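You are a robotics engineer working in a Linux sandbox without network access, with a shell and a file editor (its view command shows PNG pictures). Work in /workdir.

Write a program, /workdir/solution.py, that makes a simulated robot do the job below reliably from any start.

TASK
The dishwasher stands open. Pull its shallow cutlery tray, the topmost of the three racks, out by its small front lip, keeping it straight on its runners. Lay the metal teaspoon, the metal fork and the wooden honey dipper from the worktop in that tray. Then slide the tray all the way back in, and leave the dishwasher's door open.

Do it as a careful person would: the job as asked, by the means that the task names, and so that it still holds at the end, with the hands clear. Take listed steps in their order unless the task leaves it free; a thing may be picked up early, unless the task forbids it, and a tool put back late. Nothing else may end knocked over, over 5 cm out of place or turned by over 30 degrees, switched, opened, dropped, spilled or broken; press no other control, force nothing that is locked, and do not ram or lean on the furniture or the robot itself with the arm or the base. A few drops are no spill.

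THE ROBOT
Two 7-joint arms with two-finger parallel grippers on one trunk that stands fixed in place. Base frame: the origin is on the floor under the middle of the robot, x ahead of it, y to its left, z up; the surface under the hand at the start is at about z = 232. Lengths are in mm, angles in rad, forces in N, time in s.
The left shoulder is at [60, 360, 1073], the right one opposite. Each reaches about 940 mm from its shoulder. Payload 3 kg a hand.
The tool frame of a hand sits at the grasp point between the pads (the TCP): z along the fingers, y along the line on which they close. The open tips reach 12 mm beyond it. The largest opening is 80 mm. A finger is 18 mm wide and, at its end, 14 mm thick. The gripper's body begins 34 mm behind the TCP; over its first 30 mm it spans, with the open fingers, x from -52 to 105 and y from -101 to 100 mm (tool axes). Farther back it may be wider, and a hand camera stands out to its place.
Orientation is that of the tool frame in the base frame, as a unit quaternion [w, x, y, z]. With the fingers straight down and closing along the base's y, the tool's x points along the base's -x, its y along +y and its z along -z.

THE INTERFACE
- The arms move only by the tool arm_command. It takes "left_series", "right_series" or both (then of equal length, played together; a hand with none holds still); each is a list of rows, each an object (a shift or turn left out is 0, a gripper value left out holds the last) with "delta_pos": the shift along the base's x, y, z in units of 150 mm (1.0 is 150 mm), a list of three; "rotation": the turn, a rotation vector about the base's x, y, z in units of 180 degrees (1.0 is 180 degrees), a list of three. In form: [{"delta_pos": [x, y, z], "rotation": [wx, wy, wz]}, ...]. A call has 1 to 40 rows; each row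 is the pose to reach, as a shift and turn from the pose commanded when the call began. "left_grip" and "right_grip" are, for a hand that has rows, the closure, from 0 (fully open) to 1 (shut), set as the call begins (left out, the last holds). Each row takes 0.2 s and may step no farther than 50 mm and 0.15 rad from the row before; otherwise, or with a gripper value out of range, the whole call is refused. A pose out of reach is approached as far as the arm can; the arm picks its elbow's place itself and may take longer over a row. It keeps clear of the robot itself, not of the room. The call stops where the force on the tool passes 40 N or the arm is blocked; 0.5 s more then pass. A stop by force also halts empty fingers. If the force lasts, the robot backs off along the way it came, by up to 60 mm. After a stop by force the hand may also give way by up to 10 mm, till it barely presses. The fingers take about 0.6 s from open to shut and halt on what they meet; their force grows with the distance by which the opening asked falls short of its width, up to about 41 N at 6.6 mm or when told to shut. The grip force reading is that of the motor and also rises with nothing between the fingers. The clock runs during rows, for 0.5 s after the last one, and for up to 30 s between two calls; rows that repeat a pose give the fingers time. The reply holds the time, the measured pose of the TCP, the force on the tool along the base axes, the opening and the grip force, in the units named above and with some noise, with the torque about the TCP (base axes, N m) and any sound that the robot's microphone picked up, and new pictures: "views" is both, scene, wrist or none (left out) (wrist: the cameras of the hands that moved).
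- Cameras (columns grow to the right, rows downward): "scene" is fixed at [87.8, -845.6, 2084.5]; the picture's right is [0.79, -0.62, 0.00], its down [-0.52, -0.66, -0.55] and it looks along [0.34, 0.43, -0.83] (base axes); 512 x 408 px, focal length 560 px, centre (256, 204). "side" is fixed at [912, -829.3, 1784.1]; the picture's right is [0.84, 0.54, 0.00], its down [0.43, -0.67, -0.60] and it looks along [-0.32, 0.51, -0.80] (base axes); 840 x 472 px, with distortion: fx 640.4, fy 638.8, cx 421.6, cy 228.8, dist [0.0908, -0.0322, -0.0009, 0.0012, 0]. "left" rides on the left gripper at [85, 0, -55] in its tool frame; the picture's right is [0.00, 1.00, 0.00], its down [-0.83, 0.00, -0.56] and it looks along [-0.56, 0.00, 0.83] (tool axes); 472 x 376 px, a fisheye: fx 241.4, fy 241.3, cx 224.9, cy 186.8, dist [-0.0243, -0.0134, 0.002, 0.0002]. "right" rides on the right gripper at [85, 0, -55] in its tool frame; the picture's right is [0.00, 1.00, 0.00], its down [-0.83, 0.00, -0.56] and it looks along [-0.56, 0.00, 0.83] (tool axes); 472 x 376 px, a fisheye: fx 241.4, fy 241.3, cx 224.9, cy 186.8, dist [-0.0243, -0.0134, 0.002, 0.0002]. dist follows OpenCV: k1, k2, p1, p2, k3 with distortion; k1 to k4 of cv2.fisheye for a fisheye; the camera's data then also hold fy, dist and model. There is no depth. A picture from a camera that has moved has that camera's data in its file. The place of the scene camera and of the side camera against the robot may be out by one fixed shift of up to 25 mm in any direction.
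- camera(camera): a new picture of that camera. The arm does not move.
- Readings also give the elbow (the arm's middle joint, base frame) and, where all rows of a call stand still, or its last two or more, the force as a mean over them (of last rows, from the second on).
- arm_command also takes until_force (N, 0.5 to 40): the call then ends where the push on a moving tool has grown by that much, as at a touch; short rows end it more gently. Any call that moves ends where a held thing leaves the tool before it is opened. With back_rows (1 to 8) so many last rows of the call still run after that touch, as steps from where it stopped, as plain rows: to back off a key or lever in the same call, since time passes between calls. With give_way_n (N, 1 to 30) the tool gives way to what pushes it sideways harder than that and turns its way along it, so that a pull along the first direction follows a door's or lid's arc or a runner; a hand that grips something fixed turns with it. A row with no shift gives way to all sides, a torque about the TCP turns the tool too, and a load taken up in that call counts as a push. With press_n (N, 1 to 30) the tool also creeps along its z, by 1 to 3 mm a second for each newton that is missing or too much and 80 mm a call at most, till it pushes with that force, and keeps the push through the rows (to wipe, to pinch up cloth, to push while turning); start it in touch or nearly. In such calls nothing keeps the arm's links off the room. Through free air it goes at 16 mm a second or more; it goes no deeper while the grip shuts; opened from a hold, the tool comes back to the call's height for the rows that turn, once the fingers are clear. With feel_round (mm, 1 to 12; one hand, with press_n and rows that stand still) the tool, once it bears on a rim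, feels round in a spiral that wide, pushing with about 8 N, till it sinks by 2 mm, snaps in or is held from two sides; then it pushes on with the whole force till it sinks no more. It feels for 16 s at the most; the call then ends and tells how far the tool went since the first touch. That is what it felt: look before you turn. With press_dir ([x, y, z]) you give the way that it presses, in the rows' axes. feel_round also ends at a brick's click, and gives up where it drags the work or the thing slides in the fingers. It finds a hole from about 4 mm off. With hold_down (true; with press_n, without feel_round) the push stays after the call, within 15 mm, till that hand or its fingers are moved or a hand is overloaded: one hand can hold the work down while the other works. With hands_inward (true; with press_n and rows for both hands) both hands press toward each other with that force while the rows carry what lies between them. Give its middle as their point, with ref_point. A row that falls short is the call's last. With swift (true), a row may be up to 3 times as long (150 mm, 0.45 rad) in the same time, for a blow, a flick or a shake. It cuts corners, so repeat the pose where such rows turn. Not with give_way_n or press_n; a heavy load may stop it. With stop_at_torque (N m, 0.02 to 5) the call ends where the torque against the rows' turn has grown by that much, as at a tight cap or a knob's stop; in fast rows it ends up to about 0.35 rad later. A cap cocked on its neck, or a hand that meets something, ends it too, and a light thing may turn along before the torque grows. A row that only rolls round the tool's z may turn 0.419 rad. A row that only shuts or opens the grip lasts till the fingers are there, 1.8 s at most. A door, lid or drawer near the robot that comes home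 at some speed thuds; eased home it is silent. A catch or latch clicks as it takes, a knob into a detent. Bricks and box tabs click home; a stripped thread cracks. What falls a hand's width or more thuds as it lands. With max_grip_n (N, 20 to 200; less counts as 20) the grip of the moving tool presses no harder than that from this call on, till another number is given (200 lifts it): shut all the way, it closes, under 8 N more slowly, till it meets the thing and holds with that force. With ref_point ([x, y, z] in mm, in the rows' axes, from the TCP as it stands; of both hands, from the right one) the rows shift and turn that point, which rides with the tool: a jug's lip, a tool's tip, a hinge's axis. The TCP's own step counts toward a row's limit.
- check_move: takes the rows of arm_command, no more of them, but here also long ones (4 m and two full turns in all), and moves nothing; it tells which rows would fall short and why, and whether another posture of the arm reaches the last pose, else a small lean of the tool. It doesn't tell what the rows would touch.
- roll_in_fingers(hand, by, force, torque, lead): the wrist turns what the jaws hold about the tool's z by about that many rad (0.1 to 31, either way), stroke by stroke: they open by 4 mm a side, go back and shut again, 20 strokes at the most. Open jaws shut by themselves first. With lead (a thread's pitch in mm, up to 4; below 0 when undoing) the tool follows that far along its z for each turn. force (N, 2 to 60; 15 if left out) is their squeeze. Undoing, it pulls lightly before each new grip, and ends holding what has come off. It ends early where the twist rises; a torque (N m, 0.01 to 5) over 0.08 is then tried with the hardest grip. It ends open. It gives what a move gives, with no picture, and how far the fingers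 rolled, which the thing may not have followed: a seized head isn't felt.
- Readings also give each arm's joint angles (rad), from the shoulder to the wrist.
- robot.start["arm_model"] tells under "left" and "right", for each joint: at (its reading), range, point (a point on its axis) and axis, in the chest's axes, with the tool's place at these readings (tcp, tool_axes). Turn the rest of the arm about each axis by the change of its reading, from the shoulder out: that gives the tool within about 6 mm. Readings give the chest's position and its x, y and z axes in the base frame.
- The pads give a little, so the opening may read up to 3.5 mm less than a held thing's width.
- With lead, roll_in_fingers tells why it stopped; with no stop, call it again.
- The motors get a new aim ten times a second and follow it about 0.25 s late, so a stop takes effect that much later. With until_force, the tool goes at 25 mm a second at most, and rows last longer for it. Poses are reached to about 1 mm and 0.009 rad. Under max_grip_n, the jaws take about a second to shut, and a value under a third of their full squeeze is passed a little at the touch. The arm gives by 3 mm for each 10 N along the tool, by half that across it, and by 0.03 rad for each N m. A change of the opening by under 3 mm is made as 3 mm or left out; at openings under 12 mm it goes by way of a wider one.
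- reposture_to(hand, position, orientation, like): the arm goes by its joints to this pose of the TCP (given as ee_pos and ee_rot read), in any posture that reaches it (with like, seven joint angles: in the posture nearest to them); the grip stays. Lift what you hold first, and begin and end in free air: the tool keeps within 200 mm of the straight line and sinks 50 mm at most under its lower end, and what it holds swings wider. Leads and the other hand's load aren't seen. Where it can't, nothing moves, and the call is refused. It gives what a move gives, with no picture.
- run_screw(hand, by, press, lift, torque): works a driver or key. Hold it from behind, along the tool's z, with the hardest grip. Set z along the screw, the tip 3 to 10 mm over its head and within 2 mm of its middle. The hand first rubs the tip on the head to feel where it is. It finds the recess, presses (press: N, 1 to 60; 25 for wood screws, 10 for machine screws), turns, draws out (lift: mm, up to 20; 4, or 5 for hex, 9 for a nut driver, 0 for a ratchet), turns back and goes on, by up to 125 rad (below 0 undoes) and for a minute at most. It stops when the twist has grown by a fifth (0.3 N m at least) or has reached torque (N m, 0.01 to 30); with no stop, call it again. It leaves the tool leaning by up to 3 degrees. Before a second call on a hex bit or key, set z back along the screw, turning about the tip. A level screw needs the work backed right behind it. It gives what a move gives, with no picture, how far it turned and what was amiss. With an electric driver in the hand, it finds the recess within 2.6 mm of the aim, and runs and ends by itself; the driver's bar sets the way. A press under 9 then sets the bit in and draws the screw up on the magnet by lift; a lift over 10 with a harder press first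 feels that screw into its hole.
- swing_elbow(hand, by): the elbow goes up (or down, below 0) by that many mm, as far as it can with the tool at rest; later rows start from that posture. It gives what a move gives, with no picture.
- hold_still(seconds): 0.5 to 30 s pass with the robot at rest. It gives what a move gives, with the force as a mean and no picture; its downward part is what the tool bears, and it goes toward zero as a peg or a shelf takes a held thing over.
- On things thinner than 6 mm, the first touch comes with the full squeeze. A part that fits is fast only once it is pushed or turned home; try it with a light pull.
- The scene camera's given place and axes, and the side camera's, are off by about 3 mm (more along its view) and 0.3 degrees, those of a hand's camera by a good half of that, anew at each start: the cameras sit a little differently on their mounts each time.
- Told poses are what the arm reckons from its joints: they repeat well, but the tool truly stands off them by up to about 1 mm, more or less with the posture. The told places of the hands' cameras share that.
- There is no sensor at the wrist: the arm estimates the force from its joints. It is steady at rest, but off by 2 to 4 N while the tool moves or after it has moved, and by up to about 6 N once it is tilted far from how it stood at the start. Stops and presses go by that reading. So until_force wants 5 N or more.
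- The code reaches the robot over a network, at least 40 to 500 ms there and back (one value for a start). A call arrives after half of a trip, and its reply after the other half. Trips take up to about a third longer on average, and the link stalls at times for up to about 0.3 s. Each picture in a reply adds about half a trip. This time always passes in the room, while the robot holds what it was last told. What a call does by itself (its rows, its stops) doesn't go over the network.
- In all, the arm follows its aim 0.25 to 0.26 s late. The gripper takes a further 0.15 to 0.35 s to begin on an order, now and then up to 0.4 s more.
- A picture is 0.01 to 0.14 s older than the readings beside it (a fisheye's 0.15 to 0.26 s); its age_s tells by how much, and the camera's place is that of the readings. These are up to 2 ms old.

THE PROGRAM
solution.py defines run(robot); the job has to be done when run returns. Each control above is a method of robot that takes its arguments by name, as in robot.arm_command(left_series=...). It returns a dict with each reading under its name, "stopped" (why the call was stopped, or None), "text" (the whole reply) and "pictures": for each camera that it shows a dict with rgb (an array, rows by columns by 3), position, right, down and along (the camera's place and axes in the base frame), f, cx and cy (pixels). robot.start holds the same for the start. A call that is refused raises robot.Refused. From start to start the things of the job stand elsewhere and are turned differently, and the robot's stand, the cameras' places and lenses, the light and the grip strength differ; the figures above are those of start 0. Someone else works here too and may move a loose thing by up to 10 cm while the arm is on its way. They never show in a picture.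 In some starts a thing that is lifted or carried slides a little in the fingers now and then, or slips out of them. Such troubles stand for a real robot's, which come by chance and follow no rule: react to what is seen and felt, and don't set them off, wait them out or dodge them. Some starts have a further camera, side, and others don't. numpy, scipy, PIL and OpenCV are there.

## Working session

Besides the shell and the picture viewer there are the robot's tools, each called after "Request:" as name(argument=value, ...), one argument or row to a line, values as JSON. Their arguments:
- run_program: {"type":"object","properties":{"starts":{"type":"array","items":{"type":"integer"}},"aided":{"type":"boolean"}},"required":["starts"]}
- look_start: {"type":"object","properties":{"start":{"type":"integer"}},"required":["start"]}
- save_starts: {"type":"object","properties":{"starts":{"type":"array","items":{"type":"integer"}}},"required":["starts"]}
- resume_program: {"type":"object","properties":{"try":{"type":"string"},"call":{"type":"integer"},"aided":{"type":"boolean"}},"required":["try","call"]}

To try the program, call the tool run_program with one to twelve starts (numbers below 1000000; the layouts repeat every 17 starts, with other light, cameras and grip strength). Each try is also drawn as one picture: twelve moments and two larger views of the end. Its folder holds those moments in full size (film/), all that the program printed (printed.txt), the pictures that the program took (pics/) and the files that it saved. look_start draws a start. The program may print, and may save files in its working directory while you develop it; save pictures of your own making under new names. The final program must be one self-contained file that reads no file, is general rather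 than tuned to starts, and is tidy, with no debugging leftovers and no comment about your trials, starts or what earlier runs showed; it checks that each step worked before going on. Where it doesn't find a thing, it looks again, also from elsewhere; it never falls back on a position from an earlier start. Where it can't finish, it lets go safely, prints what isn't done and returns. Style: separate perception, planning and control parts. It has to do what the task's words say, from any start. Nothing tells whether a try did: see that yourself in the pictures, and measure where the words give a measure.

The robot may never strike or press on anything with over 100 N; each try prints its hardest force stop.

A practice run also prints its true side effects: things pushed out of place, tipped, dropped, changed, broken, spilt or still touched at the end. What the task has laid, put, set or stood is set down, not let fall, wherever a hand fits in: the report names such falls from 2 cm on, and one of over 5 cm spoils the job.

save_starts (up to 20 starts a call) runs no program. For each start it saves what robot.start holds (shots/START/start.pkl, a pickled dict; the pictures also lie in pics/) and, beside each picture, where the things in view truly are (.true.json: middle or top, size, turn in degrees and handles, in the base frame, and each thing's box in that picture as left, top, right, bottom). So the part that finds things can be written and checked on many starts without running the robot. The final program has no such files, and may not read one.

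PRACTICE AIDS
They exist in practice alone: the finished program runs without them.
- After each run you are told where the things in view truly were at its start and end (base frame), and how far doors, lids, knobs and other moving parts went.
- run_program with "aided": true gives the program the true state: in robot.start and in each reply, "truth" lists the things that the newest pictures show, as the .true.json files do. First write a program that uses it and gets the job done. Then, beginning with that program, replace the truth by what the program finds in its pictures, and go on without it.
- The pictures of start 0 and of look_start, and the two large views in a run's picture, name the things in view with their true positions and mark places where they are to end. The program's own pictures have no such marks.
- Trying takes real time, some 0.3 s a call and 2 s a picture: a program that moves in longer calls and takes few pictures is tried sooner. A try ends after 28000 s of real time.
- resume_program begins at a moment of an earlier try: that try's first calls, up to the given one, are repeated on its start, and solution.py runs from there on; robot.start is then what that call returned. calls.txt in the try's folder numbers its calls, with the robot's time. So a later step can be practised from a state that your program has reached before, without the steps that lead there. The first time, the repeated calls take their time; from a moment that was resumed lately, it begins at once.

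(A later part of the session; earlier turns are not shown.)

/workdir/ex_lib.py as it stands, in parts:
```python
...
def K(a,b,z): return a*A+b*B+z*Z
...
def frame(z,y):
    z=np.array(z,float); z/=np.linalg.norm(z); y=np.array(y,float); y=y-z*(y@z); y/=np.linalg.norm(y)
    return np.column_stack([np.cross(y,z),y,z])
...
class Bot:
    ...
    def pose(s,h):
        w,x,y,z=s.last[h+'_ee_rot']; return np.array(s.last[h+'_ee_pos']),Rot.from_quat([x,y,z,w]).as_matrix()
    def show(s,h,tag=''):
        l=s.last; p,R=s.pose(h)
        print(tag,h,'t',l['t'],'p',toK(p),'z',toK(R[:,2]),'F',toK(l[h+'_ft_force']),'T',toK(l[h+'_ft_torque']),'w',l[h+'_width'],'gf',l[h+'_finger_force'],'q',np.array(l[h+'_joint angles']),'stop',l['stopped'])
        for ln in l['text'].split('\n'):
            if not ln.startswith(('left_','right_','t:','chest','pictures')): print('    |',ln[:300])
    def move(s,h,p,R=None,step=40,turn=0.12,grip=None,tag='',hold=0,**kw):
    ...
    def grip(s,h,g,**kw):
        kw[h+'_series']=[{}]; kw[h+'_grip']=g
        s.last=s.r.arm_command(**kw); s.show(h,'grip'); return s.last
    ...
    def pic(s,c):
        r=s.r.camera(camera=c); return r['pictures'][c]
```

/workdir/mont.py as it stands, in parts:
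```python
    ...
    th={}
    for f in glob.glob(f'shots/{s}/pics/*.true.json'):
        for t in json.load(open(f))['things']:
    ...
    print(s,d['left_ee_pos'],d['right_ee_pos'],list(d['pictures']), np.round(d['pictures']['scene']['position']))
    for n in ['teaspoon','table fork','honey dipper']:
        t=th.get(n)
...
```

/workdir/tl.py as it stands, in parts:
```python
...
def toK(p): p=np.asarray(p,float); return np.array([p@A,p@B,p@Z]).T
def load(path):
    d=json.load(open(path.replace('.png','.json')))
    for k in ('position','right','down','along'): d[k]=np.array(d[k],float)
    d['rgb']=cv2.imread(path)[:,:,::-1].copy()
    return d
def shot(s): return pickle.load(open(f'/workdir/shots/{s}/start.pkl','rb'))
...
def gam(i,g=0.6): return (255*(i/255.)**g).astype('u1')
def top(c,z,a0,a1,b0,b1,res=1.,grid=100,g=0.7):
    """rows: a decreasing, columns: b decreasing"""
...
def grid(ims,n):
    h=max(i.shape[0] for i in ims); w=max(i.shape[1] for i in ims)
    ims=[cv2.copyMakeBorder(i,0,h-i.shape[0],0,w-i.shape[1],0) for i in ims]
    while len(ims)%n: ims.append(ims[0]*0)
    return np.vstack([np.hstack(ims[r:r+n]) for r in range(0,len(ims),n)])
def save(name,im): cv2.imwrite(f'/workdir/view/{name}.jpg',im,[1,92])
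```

View /workdir/view/a.jpg

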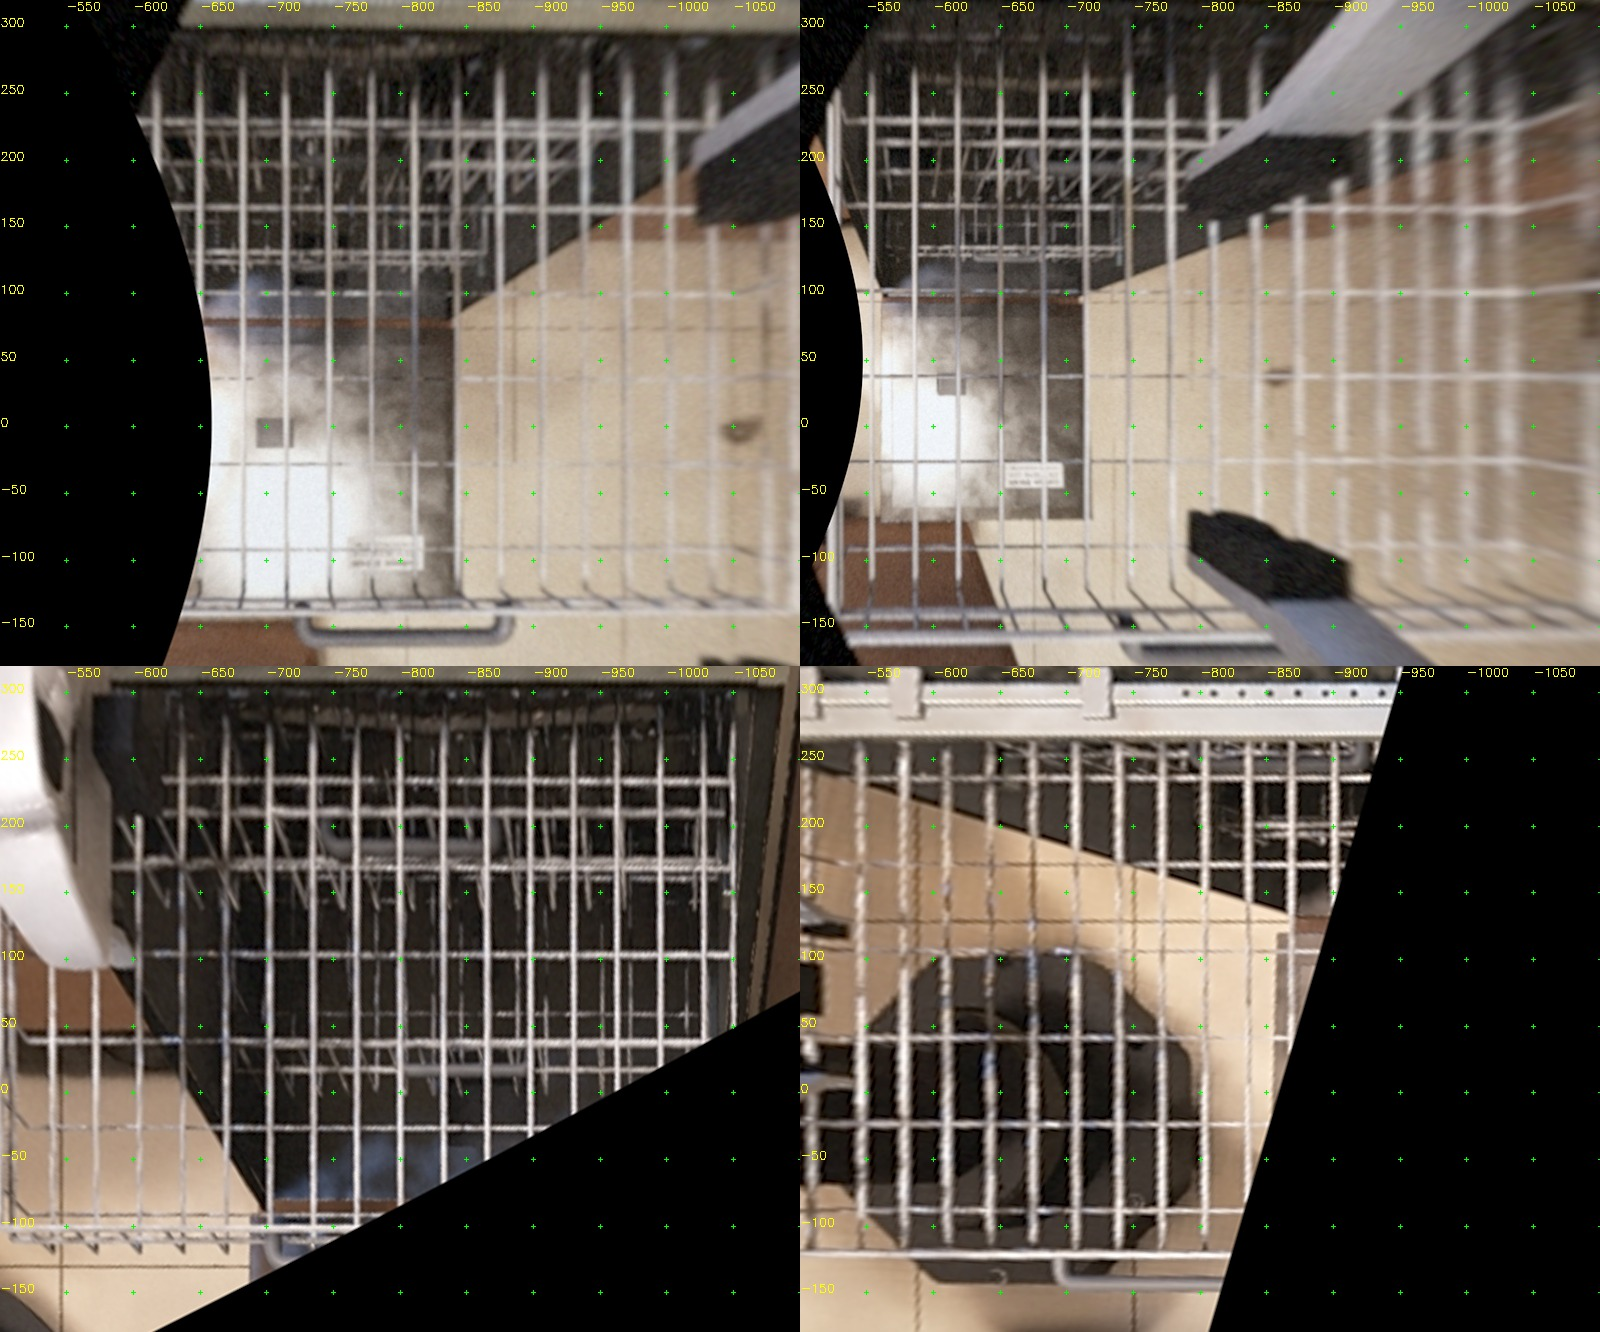

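```bash
cd /workdir; python3 - <<'E'
from tl import *
ims=[]
for s in range(17):
    d=shot(s); th={}
    for f in glob.glob(f'shots/{s}/pics/*.true.json'):
        for t in json.load(open(f))['things']: th[t['name']]=t
    out=[]
    for n in ['teaspoon','table fork','honey dipper']:
        c=np.array(th[n]['centre']); k=toK(c)
        out.append(f"{n[:5]} a{k[0]:.0f} b{k[1]:.0f} yaw{(th[n]['yaw']-45+180)%360-180:.0f} R{np.hypot(c[0]-60,c[1]+360):.0f} L{np.hypot(c[0]-60,c[1]-360):.0f}")
    f=th.get('panel clip'); r=th.get('dishwasher cutlery rack')
    print(s,' | '.join(out),'| clip',f and toK(f['centre']).round(),'rack',r and toK(r['handles'][0]).round())
    best=max(('scene','side'),key=lambda c:-d['pictures'][c]['along'][2])
    im=top(d['pictures'][best],899,420,1020,-950,-50,res=2.2)
    cv2.putText(im,str(s),(30,40),0,0.9,(0,0,255),2); ims.append(im)
save('a',grid(ims,4))
E
```

```text
0 teasp a663 b-276 yaw-170 R876 L610 | table a565 b-411 yaw165 R785 L678 | honey a576 b-495 yaw-179 R812 L760 | clip [ 689. -552.  903.] rack None
1 teasp a544 b-505 yaw-11 R785 L759 | table a620 b-419 yaw0 R841 L709 | honey a573 b-317 yaw-110 R785 L596 | clip None rack [ 279. -848.  755.]
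2 teasp a559 b-481 yaw-18 R792 L741 | table a516 b-339 yaw93 R730 L594 | honey a729 b-360 yaw-95 R943 L717 | clip [ 689. -553.  903.] rack [ 279. -798.  755.]
3 teasp a559 b-457 yaw17 R788 L719 | table a636 b-362 yaw-178 R851 L667 | honey a651 b-299 yaw-162 R863 L622 | clip [ 689. -552.  903.] rack None
4 teasp a591 b-526 yaw94 R835 L795 | table a577 b-344 yaw178 R791 L622 | honey a660 b-276 yaw-172 R873 L608 | clip None rack None
5 teasp a555 b-493 yaw-44 R792 L751 | table a638 b-392 yaw174 R855 L693 | honey a570 b-273 yaw-117 R782 L557 | clip None rack [ 279. -798.  755.]
6 teasp a687 b-233 yaw169 R902 L592 | table a620 b-320 yaw0 R833 L623 | honey a581 b-214 yaw-94 R798 L512 | clip [ 689. -503.  903.] rack None
7 teasp a512 b-668 yaw90 R813 L906 | table a620 b-370 yaw0 R835 L666 | honey a561 b-298 yaw-173 R774 L575 | clip [ 689. -552.  903.] rack None
8 teasp a550 b-380 yaw1 R767 L644 | table a620 b-320 yaw0 R833 L623 | honey a592 b-262 yaw-175 R805 L559 | clip [ 689. -503.  903.] rack [ 279. -747.  755.]
9 teasp a550 b-426 yaw117 R773 L686 | table a620 b-320 yaw0 R833 L623 | honey a589 b-228 yaw169 R804 L529 | clip [ 689. -503.  903.] rack None
10 teasp a585 b-383 yaw-2 R801 L661 | table a620 b-320 yaw0 R833 L623 | honey a706 b-245 yaw-173 R919 L613 | clip [ 689. -503.  903.] rack None
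11 teasp a551 b-469 yaw47 R782 L727 | table a598 b-375 yaw-3 R813 L660 | honey a567 b-294 yaw-32 R779 L574 | clip None rack [ 279. -798.  755.]
12 teasp a509 b-496 yaw-78 R748 L740 | table a636 b-390 yaw-180 R854 L691 | honey a657 b-337 yaw171 R870 L657 | clip None rack None
13 teasp a551 b-442 yaw26 R777 L702 | table a615 b-354 yaw-3 R829 L649 | honey a620 b-301 yaw0 R832 L606 | clip [ 689. -553.  903.] rack None
14 teasp a597 b-465 yaw-43 R826 L741 | table a620 b-370 yaw0 R835 L666 | honey a547 b-292 yaw-175 R759 L563 | clip [ 689. -553.  903.] rack None
15 teasp a600 b-490 yaw0 R835 L765 | table a838 b-336 yaw177 R1051 L770 | honey a556 b-371 yaw-8 R771 L638 | clip [ 689. -603.  903.] rack None
16 teasp a540 b-454 yaw-152 R769 L709 | table a620 b-320 yaw0 R833 L623 | honey a640 b-268 yaw7 R853 L590 | clip [ 689. -503.  903.] rack [ 279. -748.  755.]
```

View /workdir/view/a.jpg

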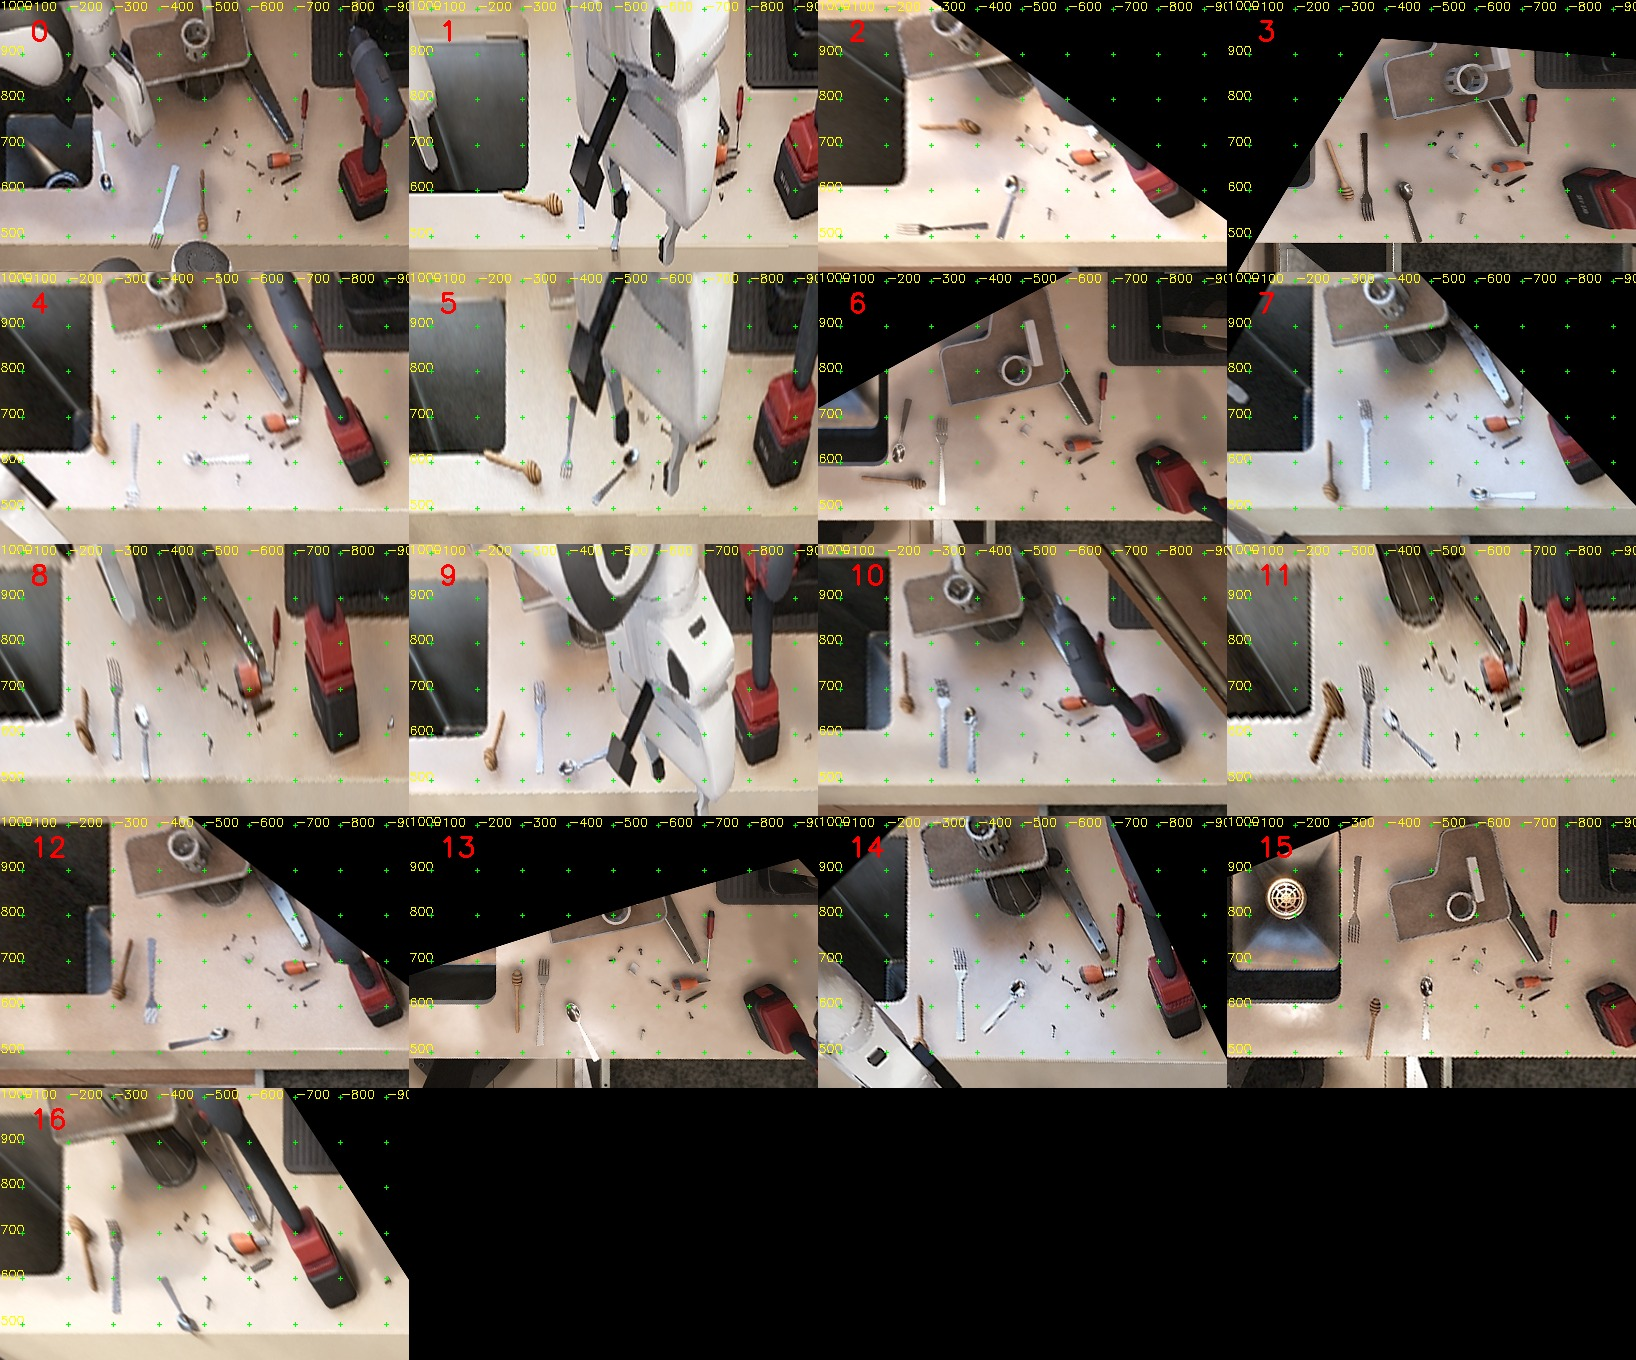

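```bash
cd /workdir; sed -i "s/if not ln.startswith(('left_','right_','t:','chest','pictures'))/if not ln.startswith(('left_','right_','t:','chest','pictures','stopped')) and 'joints allow' not in ln/; s/'stop',l\['stopped'\]/'stop',(l['stopped'] or '')[14:70]/" ex_lib.py; cat > ex3.py <<'E'
def run(robot):
    b=Bot(robot); h='right'
    D=frame(-Z,A)
    for (a_,b_) in ((70,-668.3),(70,-652),(38,-668.3)):
        b.move(h,K(a_,b_,765),D,grip=1)
        b.move(h,K(a_,b_,728),D,until_force=6,step=2,tag='probe')
        b.move(h,K(a_,b_,770),D)
    b.move(h,K(100,-700,900),D)
    for (a_,b_,z) in ((255,-740,830),(380,-740,830)):
        b.move(h,K(a_,b_,900),frame(-Z,B))
        b.move(h,K(a_,b_,z))
        b.move(h,K(a_,b_,795),until_force=6,step=2,tag='probe top')
        b.move(h,K(a_,b_,900))
E
cat ex_lib.py ex3.py > solution.py
```

```text
(no output)
```

Request:
resume_program(
  try="runs/004_start2",
  call=32,
  aided=true,
)

```text
start 2: the program ran to its end; ended at 74 s after 18 calls; force stops 0; side effects: none; picture: runs/005_start2/film.png
truly, at the start (base frame, mm): dishwasher cutlery rack middle [934.0, -195.0, 734.0], slid to 0.0 (shut 0.0, open 420.0); teaspoon middle [735.0, 55.0, 901.0], turned 27.0 degrees; table fork middle [605.0, 125.0, 901.0], turned 138.0 degrees; honey dipper middle [770.0, 261.0, 909.0], turned -50.0 degrees; panel clip middle [878.0, 96.0, 903.0], turned 5.0 degrees; dishwasher filter middle [955.0, 295.0, 956.0], turned -33.0 degrees; stubby orange screwdriver middle [946.0, -10.0, 908.0], turned -37.0 degrees; driver bit middle [931.0, -42.0, 900.0], turned -17.0 degrees
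truly, at the end (base frame, mm): dishwasher cutlery rack middle [637.0, -492.0, 734.0], slid to 419.8 (shut 0.0, open 420.0); teaspoon middle [735.0, 55.0, 901.0], turned 27.0 degrees; dishwasher cutlery basket top [638.0, -491.0, 735.0], turned -45.0 degrees; table fork middle [605.0, 125.0, 901.0], turned 138.0 degrees; honey dipper middle [770.0, 261.0, 909.0], turned -50.0 degrees; drill battery middle [1016.0, -174.0, 922.0], turned 68.0 degrees; driver bit middle [931.0, -42.0, 900.0], turned -17.0 degrees; cordless drill middle [1016.0, -173.0, 1037.0], turned 68.0 degrees; drill direction switch middle [1009.0, -177.0, 1063.0], slid to 5.0 (shut -5.0, open 5.0); stubby orange screwdriver middle [946.0, -10.0, 908.0], turned -37.0 degrees; panel clip middle [878.0, 96.0, 903.0], turned 5.0 degrees; drill chuck middle [1049.0, -91.0, 1097.0], turned to 0.0 degrees (shut 0.0, open 360.0); dishwasher upper rack middle [930.0, -194.0, 565.0], slid to 0.0 (shut 0.0, open 420.0); dishwasher filter middle [955.0, 295.0, 956.0], turned -33.0 degrees; small red screwdriver middle [1036.0, 25.0, 903.0], turned -139.0 degrees; upper spray arm middle [932.0, -196.0, 526.0], turned to 0.0 degrees (shut 0.0, open 360.0)
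truly, parts that move: dishwasher cutlery rack slides from 0 (shut) to 420 (open) mm: 0 at the start, 0 to 420 on the way, 419.8 at the end; dishwasher upper rack slides from 0 (shut) to 420 (open) mm: 0 at the start, 0 to 0 on the way, 0 at the end; upper spray arm turns from 0 (shut) to 360 (open) degrees: 0 at the start, 0 to 0 on the way, 0 at the end; drill direction switch slides from -5 (shut) to 5 (open) mm: 5 at the start, 5 to 5 on the way, 5 at the end; drill trigger slides from 0 (shut) to 8 (open) mm: -0 at the start, -0 to -0 on the way, -0 at the end; drill chuck turns from 0 (shut) to 360 (open) degrees: 0 at the start, 0 to 0 on the way, 0 at the end
gf 23.2 q [ 0.25  0.5  -0.26  2.47  0.56  0.23  0.26] stop  11 (right hand): the force on the tool changed by as mu
 right t 53.3 p [  69.86 -651.95  769.4 ] z [-0.    0.01 -1.  ] F [ 0.21 -0.07  0.7 ] T [ 0.23 -0.04 -0.11] w 0.0 gf 23.2 q [ 0.29  0.43 -0.32  2.49  0.51  0.28  0.29] stop 
 right t 54.1 p [  38.18 -668.78  765.  ] z [-0. -0. -1.] F [0.14 0.42 0.  ] T [ 0.02 -0.12 -0.04] w 0.0 gf 23.1 q [ 0.21  0.44 -0.3   2.5   0.53  0.25  0.2 ] stop 
probe right t 57.0 p [  38.25 -668.99  747.6 ] z [-0. -0. -1.] F [-0.99 -1.41  3.  ] T [ 0.31 -0.24  0.02] w 0.0 gf 23.2 q [ 0.17  0.49 -0.26  2.48  0.56  0.22  0.17] stop  11 (right hand): the force on the tool changed by as mu
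 right t 57.8 p [  37.41 -667.44  769.7 ] z [-0.  0. -1.] F [ 0.35 -0.07  1.4 ] T [ 0.05 -0.06  0.02] w 0.0 gf 23.5 q [ 0.22  0.42 -0.32  2.51  0.52  0.26  0.21] stop 
 right t 59.2 p [ 100.06 -700.67  900.7 ] z [-0. -0. -1.] F [0.49 0.49 2.8 ] T [ 0.05 -0.13  0.01] w 0.0 gf 23.4 q [ 0.43  0.19 -0.55  2.36  0.17  0.63  0.54] stop 
 right t 62.6 p [ 255.41 -740.06  899.2 ] z [ 0.  0. -1.] F [-1.56  1.84  1.6 ] T [-0.16 -0.15  0.1 ] w 0.0 gf 23.4 q [ 0.2   0.5  -0.19  1.84  0.13  0.81 -0.85] stop 
 right t 63.6 p [ 255.19 -740.13  830.1 ] z [ 0.  0. -1.] F [-0.49  0.78  3.2 ] T [-0.08 -0.08 -0.02] w 0.0 gf 23.3 q [ 0.21  0.63 -0.2   1.84  0.19  0.69 -0.88] stop 
probe top right t 65.5 p [ 254.13 -739.78  821.4 ] z [ 0.  0. -1.] F [-0.35  0.49  2.1 ] T [ 0.16 -0.06  0.19] w 0.0 gf 23.4 q [ 0.21  0.64 -0.19  1.84  0.19  0.68 -0.88] stop  7 (right hand): the force on the tool changed by as muc
 right t 66.5 p [ 255.27 -739.35  899.2 ] z [-0.    0.01 -1.  ] F [-0.92 -0.21 -0.1 ] T [ 0.25 -0.11  0.02] w 0.0 gf 23.6 q [ 0.22  0.5  -0.21  1.84  0.14  0.82 -0.85] stop 
 right t 67.9 p [ 379.93 -740.13  901.6 ] z [ 0. -0. -1.] F [-0.64  0.35  0.9 ] T [ 0.04 -0.04 -0.11] w 0.0 gf 23.5 q [ 0.27  0.79 -0.17  1.34  0.14  1.02 -0.71] stop 
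 right t 69.0 p [ 380.64 -741.4   830.2 ] z [ 0.   -0.01 -1.  ] F [ 0.71 -0.57  2.1 ] T [ 0.26 -0.01 -0.08] w 0.0 gf 23.3 q [ 0.25  0.9  -0.15  1.34  0.14  0.91 -0.72] stop 
probe top right t 72.5 p [ 379.5 -739.7  805.6] z [ 0. -0. -1.] F [-1.06  0.21  1.6 ] T [ 0.17 -0.11  0.23] w 0.0 gf 23.5 q [ 0.25  0.94 -0.14  1.33  0.14  0.88 -0.72] stop  15 (right hand): the force on the tool changed by as mu
 right t 73.7 p [ 379.86 -739.92  898.9 ] z [ 0. -0. -1.] F [-0.64 -0.21  0.6 ] T [ 0.18 -0.04  0.17] w 0.0 gf 23.9 q [ 0.25  0.79 -0.15  1.35  0.12  1.01 -0.71] stop
```

```bash
cd /workdir; grep probe runs/005_start2/printed.txt | cut -c1-130
```

```text
probe right t 48.0 p [  70.64 -668.71  747.5 ] z [ 0.  0. -1.] F [-0.42  1.27  1.  ] T [ 0.06 -0.27  0.21] w 0.0 gf 23.4 q [ 0.23 
probe right t 52.5 p [  70.85 -651.25  747.6 ] z [-0. -0. -1.] F [0.85 0.57 2.4 ] T [ 0.07 -0.01  0.09] w 0.0 gf 23.2 q [ 0.25  0.
probe right t 57.0 p [  38.25 -668.99  747.6 ] z [-0. -0. -1.] F [-0.99 -1.41  3.  ] T [ 0.31 -0.24  0.02] w 0.0 gf 23.2 q [ 0.17 
probe top right t 65.5 p [ 254.13 -739.78  821.4 ] z [ 0.  0. -1.] F [-0.35  0.49  2.1 ] T [ 0.16 -0.06  0.19] w 0.0 gf 23.4 q [ 0
probe top right t 72.5 p [ 379.5 -739.7  805.6] z [ 0. -0. -1.] F [-1.06  0.21  1.6 ] T [ 0.17 -0.11  0.23] w 0.0 gf 23.5 q [ 0.25
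```

```bash
cd /workdir; cat > ex4.py <<'E'
def run(robot):
    b=Bot(robot); h='right'
    ha,hb,hz=279.3,-798.3,755
    b.move(h,K(0,hb+60,1050))
    b.move(h,K(20,hb,900),frame(A-Z,A+Z))
    for deg in (18,12,24):
        ph=np.radians(deg); z=A*np.cos(ph)+Z*np.sin(ph)
        R=frame(z,Z); H=K(ha,hb,hz); y=R[:,1]
        def rel(): p,_=b.pose(h); return f'   >>> along {(p-H)@z:.1f} up {(p-H)@y:.1f} w {b.last["right_width"]} {bool(b.last["stopped"])}'
        b.move(h,H-z*70-y*6,R,grip=1-30/80,hold=3)
        b.move(h,H-z*2-y*6,R,until_force=7,step=4); print(deg,'in',rel())
        p,_=b.pose(h)
        b.move(h,p+y*14,R,until_force=6,step=1.5); print(deg,'up',rel())
        b.move(h,p,R)
        b.move(h,p-y*10,R,until_force=6,step=1.5); print(deg,'down',rel())
        b.move(h,p,R)
        b.move(h,p+z*25,R,until_force=6,step=1.5); print(deg,'deep',rel())
        b.move(h,H-z*70-y*6,R)
E
cat ex_lib.py ex4.py > solution.py
```

```text
(no output)
```

Request:
run_program(
  starts=[2],
)

```text
start 2: the program ran to its end; ended at 47 s after 26 calls; force stops 0; side effects: none; picture: runs/006_start2/film.png
truly, at the start (base frame, mm): dishwasher cutlery rack middle [934.0, -195.0, 734.0], slid to 0.0 (shut 0.0, open 420.0); teaspoon middle [735.0, 55.0, 901.0], turned 27.0 degrees; table fork middle [605.0, 125.0, 901.0], turned 138.0 degrees; honey dipper middle [770.0, 261.0, 909.0], turned -50.0 degrees; panel clip middle [878.0, 96.0, 903.0], turned 5.0 degrees; dishwasher filter middle [955.0, 295.0, 956.0], turned -33.0 degrees; stubby orange screwdriver middle [946.0, -10.0, 908.0], turned -37.0 degrees; driver bit middle [931.0, -42.0, 900.0], turned -17.0 degrees
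truly, at the end (base frame, mm): dishwasher cutlery rack middle [934.0, -195.0, 734.0], slid to 0.0 (shut 0.0, open 420.0); teaspoon middle [735.0, 55.0, 901.0], turned 27.0 degrees; dishwasher cutlery basket top [935.0, -194.0, 735.0], turned -45.0 degrees; table fork middle [605.0, 125.0, 901.0], turned 138.0 degrees; honey dipper middle [770.0, 261.0, 909.0], turned -50.0 degrees; panel clip middle [878.0, 96.0, 903.0], turned 5.0 degrees; dishwasher upper rack middle [930.0, -194.0, 565.0], slid to 0.0 (shut 0.0, open 420.0); upper spray arm middle [932.0, -196.0, 526.0], turned to 0.0 degrees (shut 0.0, open 360.0); dishwasher filter middle [955.0, 295.0, 956.0], turned -33.0 degrees; stubby orange screwdriver middle [946.0, -10.0, 908.0], turned -37.0 degrees; driver bit middle [931.0, -42.0, 900.0], turned -17.0 degrees; drill battery middle [1016.0, -174.0, 922.0], turned 68.0 degrees
truly, parts that move: dishwasher cutlery rack slides from 0 (shut) to 420 (open) mm: 0 at the start, 0 to 0 on the way, 0 at the end; dishwasher upper rack slides from 0 (shut) to 420 (open) mm: 0 at the start, 0 to 0 on the way, 0 at the end; upper spray arm turns from 0 (shut) to 360 (open) degrees: 0 at the start, 0 to 0 on the way, 0 at the end; drill direction switch slides from -5 (shut) to 5 (open) mm: 5 at the start, 5 to 5 on the way, 5 at the end
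8] stop  5 (right hand): the force on the tool changed by as muc
12 down    >>> along -1.1 up -8.6 w 29.8 True
 right t 31.1 p [ 277.61 -797.19  747.1 ] z [0.98 0.01 0.2 ] F [1.27 0.99 0.7 ] T [ 0.31 -0.23 -0.13] w 29.5 gf 0.1 q [-0.39  1.21  0.14  1.55  2.01  1.5  -1.28] stop 
 right t 33.1 p [ 283.27 -797.76  747.8 ] z [0.98 0.   0.21] F [ 1.7   2.12 -2.3 ] T [ 0.28 -0.54 -0.14] w 29.4 gf 0.2 q [-0.38  1.22  0.14  1.54  2.01  1.49 -1.27] stop  7 (right hand): the force on the tool changed by as muc
12 deep    >>> along 2.4 up -7.9 w 29.4 True
 right t 34.1 p [ 212.2  -796.98  735.8 ] z [ 0.98 -0.    0.21] F [ 0.49  0.78 -1.8 ] T [ 0.3  -0.47 -0.01] w 29.5 gf 0.1 q [-0.47  1.18  0.09  1.65  1.94  1.59 -1.32] stop 
 right t 35.7 p [ 217.22 -799.45  720.3 ] z [0.92 0.   0.4 ] F [-0.99  0.28 -0.8 ] T [ 0.16 -0.34  0.13] w 29.5 gf 0.1 q [-0.5   1.38  0.14  1.46  1.93  1.75 -1.32] stop 
 right t 40.4 p [ 278.18 -797.76  748.4 ] z [0.91 0.   0.4 ] F [-0.35  2.19  1.8 ] T [ 0.2  -0.34 -0.15] w 29.5 gf 0.0 q [-0.45  1.35  0.21  1.42  1.99  1.66 -1.3 ] stop  18 (right hand): the force on the tool changed by as mu
24 in    >>> along -3.7 up -5.6 w 29.5 True
 right t 41.9 p [ 276.69 -798.39  750.5 ] z [0.91 0.   0.41] F [ 2.97  1.98 -1.6 ] T [ 0.47 -0.37 -0.26] w 29.3 gf 0.1 q [-0.45  1.34  0.21  1.43  1.98  1.66 -1.3 ] stop  4 (right hand): the force on the tool changed by as muc
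24 up    >>> along -4.2 up -3.0 w 29.3 True
 right t 42.7 p [ 278.18 -797.48  748.5 ] z [0.91 0.   0.41] F [ 1.77  2.9  -0.5 ] T [ 0.35 -0.41 -0.1 ] w 29.5 gf 0.1 q [-0.45  1.35  0.21  1.42  1.98  1.66 -1.3 ] stop 
 right t 43.8 p [ 278.25 -797.55  748.3 ] z [0.91 0.   0.41] F [ 1.98  3.25 -0.1 ] T [ 0.25 -0.45 -0.21] w 29.5 gf 0.0 q [-0.45  1.35  0.21  1.42  1.98  1.66 -1.3 ] stop  3 (right hand): the force on the tool changed by as muc
24 down    >>> along -3.7 up -5.7 w 29.5 True
 right t 44.6 p [ 278.25 -797.83  748.2 ] z [ 0.91 -0.01  0.41] F [-0.35  3.18  0.5 ] T [ 0.32 -0.26 -0.15] w 29.5 gf 0.0 q [-0.45  1.35  0.21  1.43  1.99  1.66 -1.3 ] stop 
 right t 46.1 p [ 278.32 -797.76  748.2 ] z [ 0.91 -0.01  0.41] F [0.85 1.98 1.4 ] T [ 0.4  -0.16 -0.02] w 29.5 gf 0.6 q [-0.45  1.35  0.21  1.43  1.99  1.66 -1.3 ] stop  4 (right hand): the force on the tool changed by as muc
24 deep    >>> along -3.7 up -5.8 w 29.5 True
 right t 47.1 p [ 218.35 -798.04  721.1 ] z [0.91 0.   0.41] F [ 2.69  1.56 -0.2 ] T [ 0.36 -0.33  0.03] w 29.5 gf 0.0 q [-0.52  1.39  0.16  1.45  1.92  1.75 -1.33] stop
```

```bash
cd /workdir; grep '>>>' runs/006_start2/printed.txt
```

```text
18 in    >>> along -1.8 up -5.8 w 29.5 False
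18 up    >>> along -2.5 up -3.8 w 29.2 True
18 down    >>> along -1.5 up -8.8 w 29.8 True
18 deep    >>> along -0.5 up -6.6 w 29.5 True
12 in    >>> along -2.2 up -6.8 w 29.2 False
12 up    >>> along -2.1 up -6.7 w 29.0 True
12 down    >>> along -1.1 up -8.6 w 29.8 True
12 deep    >>> along 2.4 up -7.9 w 29.4 True
24 in    >>> along -3.7 up -5.6 w 29.5 True
24 up    >>> along -4.2 up -3.0 w 29.3 True
24 down    >>> along -3.7 up -5.7 w 29.5 True
24 deep    >>> along -3.7 up -5.8 w 29.5 True
```

```bash
cd /workdir; cat > ex5.py <<'E'
import json
def run(robot):
    b=Bot(robot); h='left'
    T={t['name']:t for t in robot.start['truth']}
    b.move('right',K(50,-700,1100))
    Rz=lambda t: Rot.from_rotvec([0,0,t]).as_matrix(); D0=frame(-Z,[0,1,0])
    for n,off in (('teaspoon',-5),('table fork',0),('honey dipper',10)):
        t=T[n]; c=np.array(t['centre']); yaw=np.radians(t['yaw']); d=np.array([np.cos(yaw),np.sin(yaw),0])
        g=(yaw+np.pi/2)%np.pi-np.pi/2
        R=Rz(g)@D0; x=R[:,0]
        p=c+d*off; p[2]=909
        b.move(h,p+Z*110-x*60,R); b.pic(h)
        b.move(h,p+Z*60,R); b.pic(h)
        b.move(h,p+Z*12,R,grip=.55,hold=2)
        b.move(h,p-Z*4,R,until_force=6,step=1.5,tag='touch')
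        q,_=b.pose(h)
        b.move(h,q+Z*.5,R); b.grip(h,1)
        r=b.move(h,q+Z*40,R,step=15,tag='lift'); b.pic(h)
        print([t for t in b.r.camera(camera='side')['truth'] if t['name']==n])
        b.move(h,q+Z*6,R)
        b.move(h,q-Z*4,R,until_force=6,step=1.5,tag='touch')
        b.grip(h,.55)
        b.move(h,q+Z*80,R,grip=None); b.grip(h,0)
E
cat ex_lib.py ex5.py > solution.py
```

```text
(no output)
```

Request:
run_program(
  starts=[13],
  aided=true,
)

```text
start 13: the program ran to its end; ended at 53 s after 49 calls; force stops 0; side effects: none; picture: runs/007_start13/film.png
truly, at the start (base frame, mm): teaspoon middle [702.0, 77.0, 901.0], turned 71.0 degrees; table fork middle [685.0, 185.0, 901.0], turned 42.0 degrees; honey dipper middle [651.0, 226.0, 909.0], turned 45.0 degrees; torx screw middle [789.0, -19.0, 901.0], turned 34.0 degrees; torx screw middle [857.0, 142.0, 901.0], turned -35.0 degrees; panel clip middle [878.0, 96.0, 903.0], turned 5.0 degrees; torx screw middle [885.0, 146.0, 901.0], turned 12.0 degrees; torx screw middle [889.0, 38.0, 901.0], turned 106.0 degrees; torx screw middle [892.0, 10.0, 901.0], turned 153.0 degrees; torx screw middle [914.0, 111.0, 901.0], turned 59.0 degrees
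truly, at the end (base frame, mm): teaspoon middle [702.0, 77.0, 901.0], turned 71.0 degrees; table fork middle [728.0, 223.0, 901.0], turned 42.0 degrees; honey dipper middle [651.0, 226.0, 909.0], turned 45.0 degrees; torx screw middle [857.0, 142.0, 901.0], turned -35.0 degrees; torx screw middle [885.0, 146.0, 901.0], turned 12.0 degrees; panel clip middle [878.0, 96.0, 903.0], turned 5.0 degrees; torx screw middle [914.0, 111.0, 901.0], turned 59.0 degrees; torx screw middle [789.0, -19.0, 901.0], turned 34.0 degrees; dishwasher filter middle [955.0, 295.0, 956.0], turned -33.0 degrees; torx screw middle [889.0, 38.0, 901.0], turned 106.0 degrees; torx screw middle [892.0, 10.0, 901.0], turned 153.0 degrees; torx screw middle [899.0, -17.0, 901.0], turned -160.0 degrees; stubby orange screwdriver middle [946.0, -10.0, 908.0], turned -37.0 degrees; torx screw middle [893.0, -62.0, 901.0], turned -113.0 degrees; lower spray arm middle [1044.0, 225.0, 907.0], turned 74.0 degrees; driver bit middle [931.0, -42.0, 900.0], turned -17.0 degrees
.38  0.01  1.76 -0.01  1.    1.01] stop 
grip left t 36.3 p [ 615.68 -353.48  989.4 ] z [-0.    0.01 -1.  ] F [ 0.49 -0.64 -0.2 ] T [ 0.17 -0.   -0.05] w 80.2 gf 0.0 q [ 0.26  0.38  0.01  1.76 -0.01  1.    1.01] stop 
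 left t 37.5 p [ 689.5  -300.59 1019.6 ] z [-0. -0. -1.] F [0.85 0.42 0.  ] T [-0.11  0.13 -0.15] w 80.2 gf 0.0 q [ 0.17  0.34 -0.04  1.75  0.02  1.06  0.9 ] stop 
 left t 38.5 p [ 630.39 -300.45  967.9 ] z [-0. -0. -1.] F [-0.    0.14  0.3 ] T [ 0.08  0.03 -0.05] w 80.2 gf 0.0 q [ 0.22  0.3  -0.02  1.95  0.01  0.89  0.99] stop 
 left t 40.0 p [ 630.17 -300.52  921.  ] z [ 0.    0.01 -1.  ] F [0.71 0.99 0.1 ] T [-0.01  0.13 -0.02] w 36.1 gf 0.1 q [ 0.23  0.37 -0.02  1.97  0.    0.8   1.  ] stop 
touch left t 42.8 p [ 630.1  -300.59  909.4 ] z [-0. -0. -1.] F [1.56 0.57 1.3 ] T [-0.08  0.19 -0.1 ] w 36.1 gf 0.0 q [ 0.22  0.39 -0.01  1.98  0.01  0.77  0.99] stop  11 (left hand): the force on the tool changed by as muc
 left t 43.6 p [ 630.17 -300.52  909.5 ] z [-0. -0. -1.] F [1.77 0.78 0.2 ] T [-0.11  0.22  0.  ] w 36.1 gf 0.0 q [ 0.22  0.39 -0.01  1.98  0.01  0.77  0.98] stop 
grip left t 44.8 p [ 630.17 -300.52  909.4 ] z [-0. -0. -1.] F [1.77 0.78 0.2 ] T [-0.1   0.21  0.  ] w 6.1 gf 38.1 q [ 0.22  0.39 -0.01  1.98  0.01  0.77  0.98] stop 
lift left t 45.9 p [ 630.31 -300.52  949.9 ] z [ 0. -0. -1.] F [ 0.99  0.   -1.6 ] T [0.07 0.1  0.01] w 6.1 gf 38.0 q [ 0.22  0.33 -0.02  1.96  0.01  0.85  0.99] stop 
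[{'name': 'honey dipper', 'centre': [651.0, 226.0, 950.0], 'size': [140.0, 24.0, 24.0], 'yaw': 45.0, 'tilt': 0, 'foot_top_z': [938.0, 961.0]}]
 left t 47.0 p [ 629.89 -300.8   915.3 ] z [ 0.  0. -1.] F [ 0.57  0.71 -0.8 ] T [-0.01  0.11 -0.02] w 6.1 gf 38.0 q [ 0.23  0.38 -0.02  1.98  0.    0.79  1.  ] stop 
touch left t 49.0 p [ 630.39 -300.87  909.4 ] z [ 0. -0. -1.] F [0.64 0.07 0.6 ] T [-0.1   0.06  0.1 ] w 6.1 gf 38.1 q [ 0.22  0.39 -0.02  1.98  0.01  0.77  0.99] stop  7 (left hand): the force on the tool changed by as much
grip left t 50.2 p [ 630.39 -300.87  909.5 ] z [ 0. -0. -1.] F [ 0.35 -0.07  0.8 ] T [-0.05  0.08  0.12] w 36.1 gf 0.0 q [ 0.22  0.39 -0.02  1.98  0.01  0.77  0.99] stop 
 left t 51.3 p [ 629.96 -300.03  989.5 ] z [-0.01  0.   -1.  ] F [ 0.35  0.35 -1.2 ] T [ 0.07 -0.   -0.11] w 36.1 gf 0.1 q [ 0.22  0.27 -0.02  1.93  0.01  0.95  0.99] stop 
grip left t 53.4 p [ 629.89 -300.1   989.4 ] z [-0.01  0.   -1.  ] F [ 0.28  0.28 -1.3 ] T [ 0.05 -0.01 -0.1 ] w 80.2 gf 0.1 q [ 0.22  0.27 -0.02  1.93  0.01  0.95  0.99] stop
```

```bash
cd /workdir; grep -E '^(touch|grip|lift|\[)' runs/007_start13/printed.txt | cut -c1-150 | head -16; python3 - <<'E'
from tl import *
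fs=sorted(glob.glob('runs/007_start13/pics/*_left.png'))[1:]
save('a',grid([cv2.resize(gam(cv2.imread(f),.8),None,fx=1.1,fy=1.1) for f in fs],3))
E
```

```text
touch left t 9.7 p [ 546.03 -444.63  909.2 ] z [ 0.  0. -1.] F [ 0.78 -0.07  1.4 ] T [ 0.07  0.1  -0.04] w 36.1 gf 0.0 q [ 0.44  0.64 -0.02  1.56  0.0
grip left t 11.7 p [ 546.1 -444.7  909.2] z [ 0.  0. -1.] F [1.2  0.64 1.5 ] T [ 0.02  0.18 -0.07] w 12.9 gf 37.7 q [ 0.44  0.64 -0.02  1.56  0.01  0.
lift left t 12.8 p [ 545.96 -444.28  950.  ] z [ 0.  0. -1.] F [-0.14  0.99 -2.2 ] T [-0.06  0.08 -0.04] w 12.5 gf 37.7 q [ 0.44  0.59 -0.02  1.54  0.
[{'name': 'teaspoon', 'centre': [702.0, 77.0, 940.0], 'size': [140.0, 28.0, 8.0], 'yaw': 70.0, 'tilt': 4, 'foot_top_z': [932.0, 949.0]}]
touch left t 15.9 p [ 546.1  -444.84  909.6 ] z [-0.01  0.   -1.  ] F [0.28 0.99 0.2 ] T [-0.04  0.08 -0.02] w 12.9 gf 38.1 q [ 0.44  0.65 -0.02  1.55
grip left t 17.1 p [ 546.17 -444.77  909.6 ] z [-0.01  0.   -1.  ] F [ 0.35  0.78 -0.5 ] T [-0.06  0.15 -0.04] w 35.7 gf 0.1 q [ 0.44  0.65 -0.02  1.5
grip left t 19.4 p [ 545.46 -444.63  989.5 ] z [-0.  0. -1.] F [ 0.71  0.99 -0.7 ] T [-0.04  0.05 -0.14] w 80.2 gf 0.0 q [ 0.44  0.55 -0.02  1.5   0.0
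touch left t 26.4 p [ 615.32 -353.98  909.4 ] z [-0. -0. -1.] F [ 1.91 -0.07  1.8 ] T [ 0.04  0.15 -0.02] w 35.7 gf 0.2 q [ 0.26  0.49  0.01  1.82 -0.
grip left t 28.3 p [ 615.61 -353.69  909.4 ] z [-0.  0. -1.] F [-0.14  0.71  0.1 ] T [-0.08  0.01  0.04] w 12.9 gf 37.5 q [ 0.26  0.49  0.01  1.81 -0.
lift left t 29.5 p [ 614.9  -354.26  949.9 ] z [-0.  0. -1.] F [-0.    0.28 -0.7 ] T [0.06 0.03 0.  ] w 12.9 gf 37.8 q [ 0.26  0.43  0.01  1.79 -0.   
[{'name': 'table fork', 'centre': [728.0, 223.0, 941.0], 'size': [190.0, 25.0, 8.0], 'yaw': 42.0, 'tilt': 0, 'foot_top_z': [937.0, 946.0]}]
touch left t 32.5 p [ 615.18 -354.4   909.4 ] z [ 0. -0. -1.] F [0.71 0.85 0.6 ] T [-0.06  0.13 -0.09] w 12.9 gf 37.9 q [ 0.27  0.49  0.01  1.82 -0.01
grip left t 33.6 p [ 615.18 -354.4   909.4 ] z [ 0. -0. -1.] F [0.71 0.71 0.4 ] T [-0.04  0.09 -0.12] w 35.7 gf 0.1 q [ 0.27  0.49  0.01  1.82 -0.01  
grip left t 36.3 p [ 615.68 -353.48  989.4 ] z [-0.    0.01 -1.  ] F [ 0.49 -0.64 -0.2 ] T [ 0.17 -0.   -0.05] w 80.2 gf 0.0 q [ 0.26  0.38  0.01  1.7
touch left t 42.8 p [ 630.1  -300.59  909.4 ] z [-0. -0. -1.] F [1.56 0.57 1.3 ] T [-0.08  0.19 -0.1 ] w 36.1 gf 0.0 q [ 0.22  0.39 -0.01  1.98  0.01 
grip left t 44.8 p [ 630.17 -300.52  909.4 ] z [-0. -0. -1.] F [1.77 0.78 0.2 ] T [-0.1   0.21  0.  ] w 6.1 gf 38.1 q [ 0.22  0.39 -0.01  1.98  0.01  
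```

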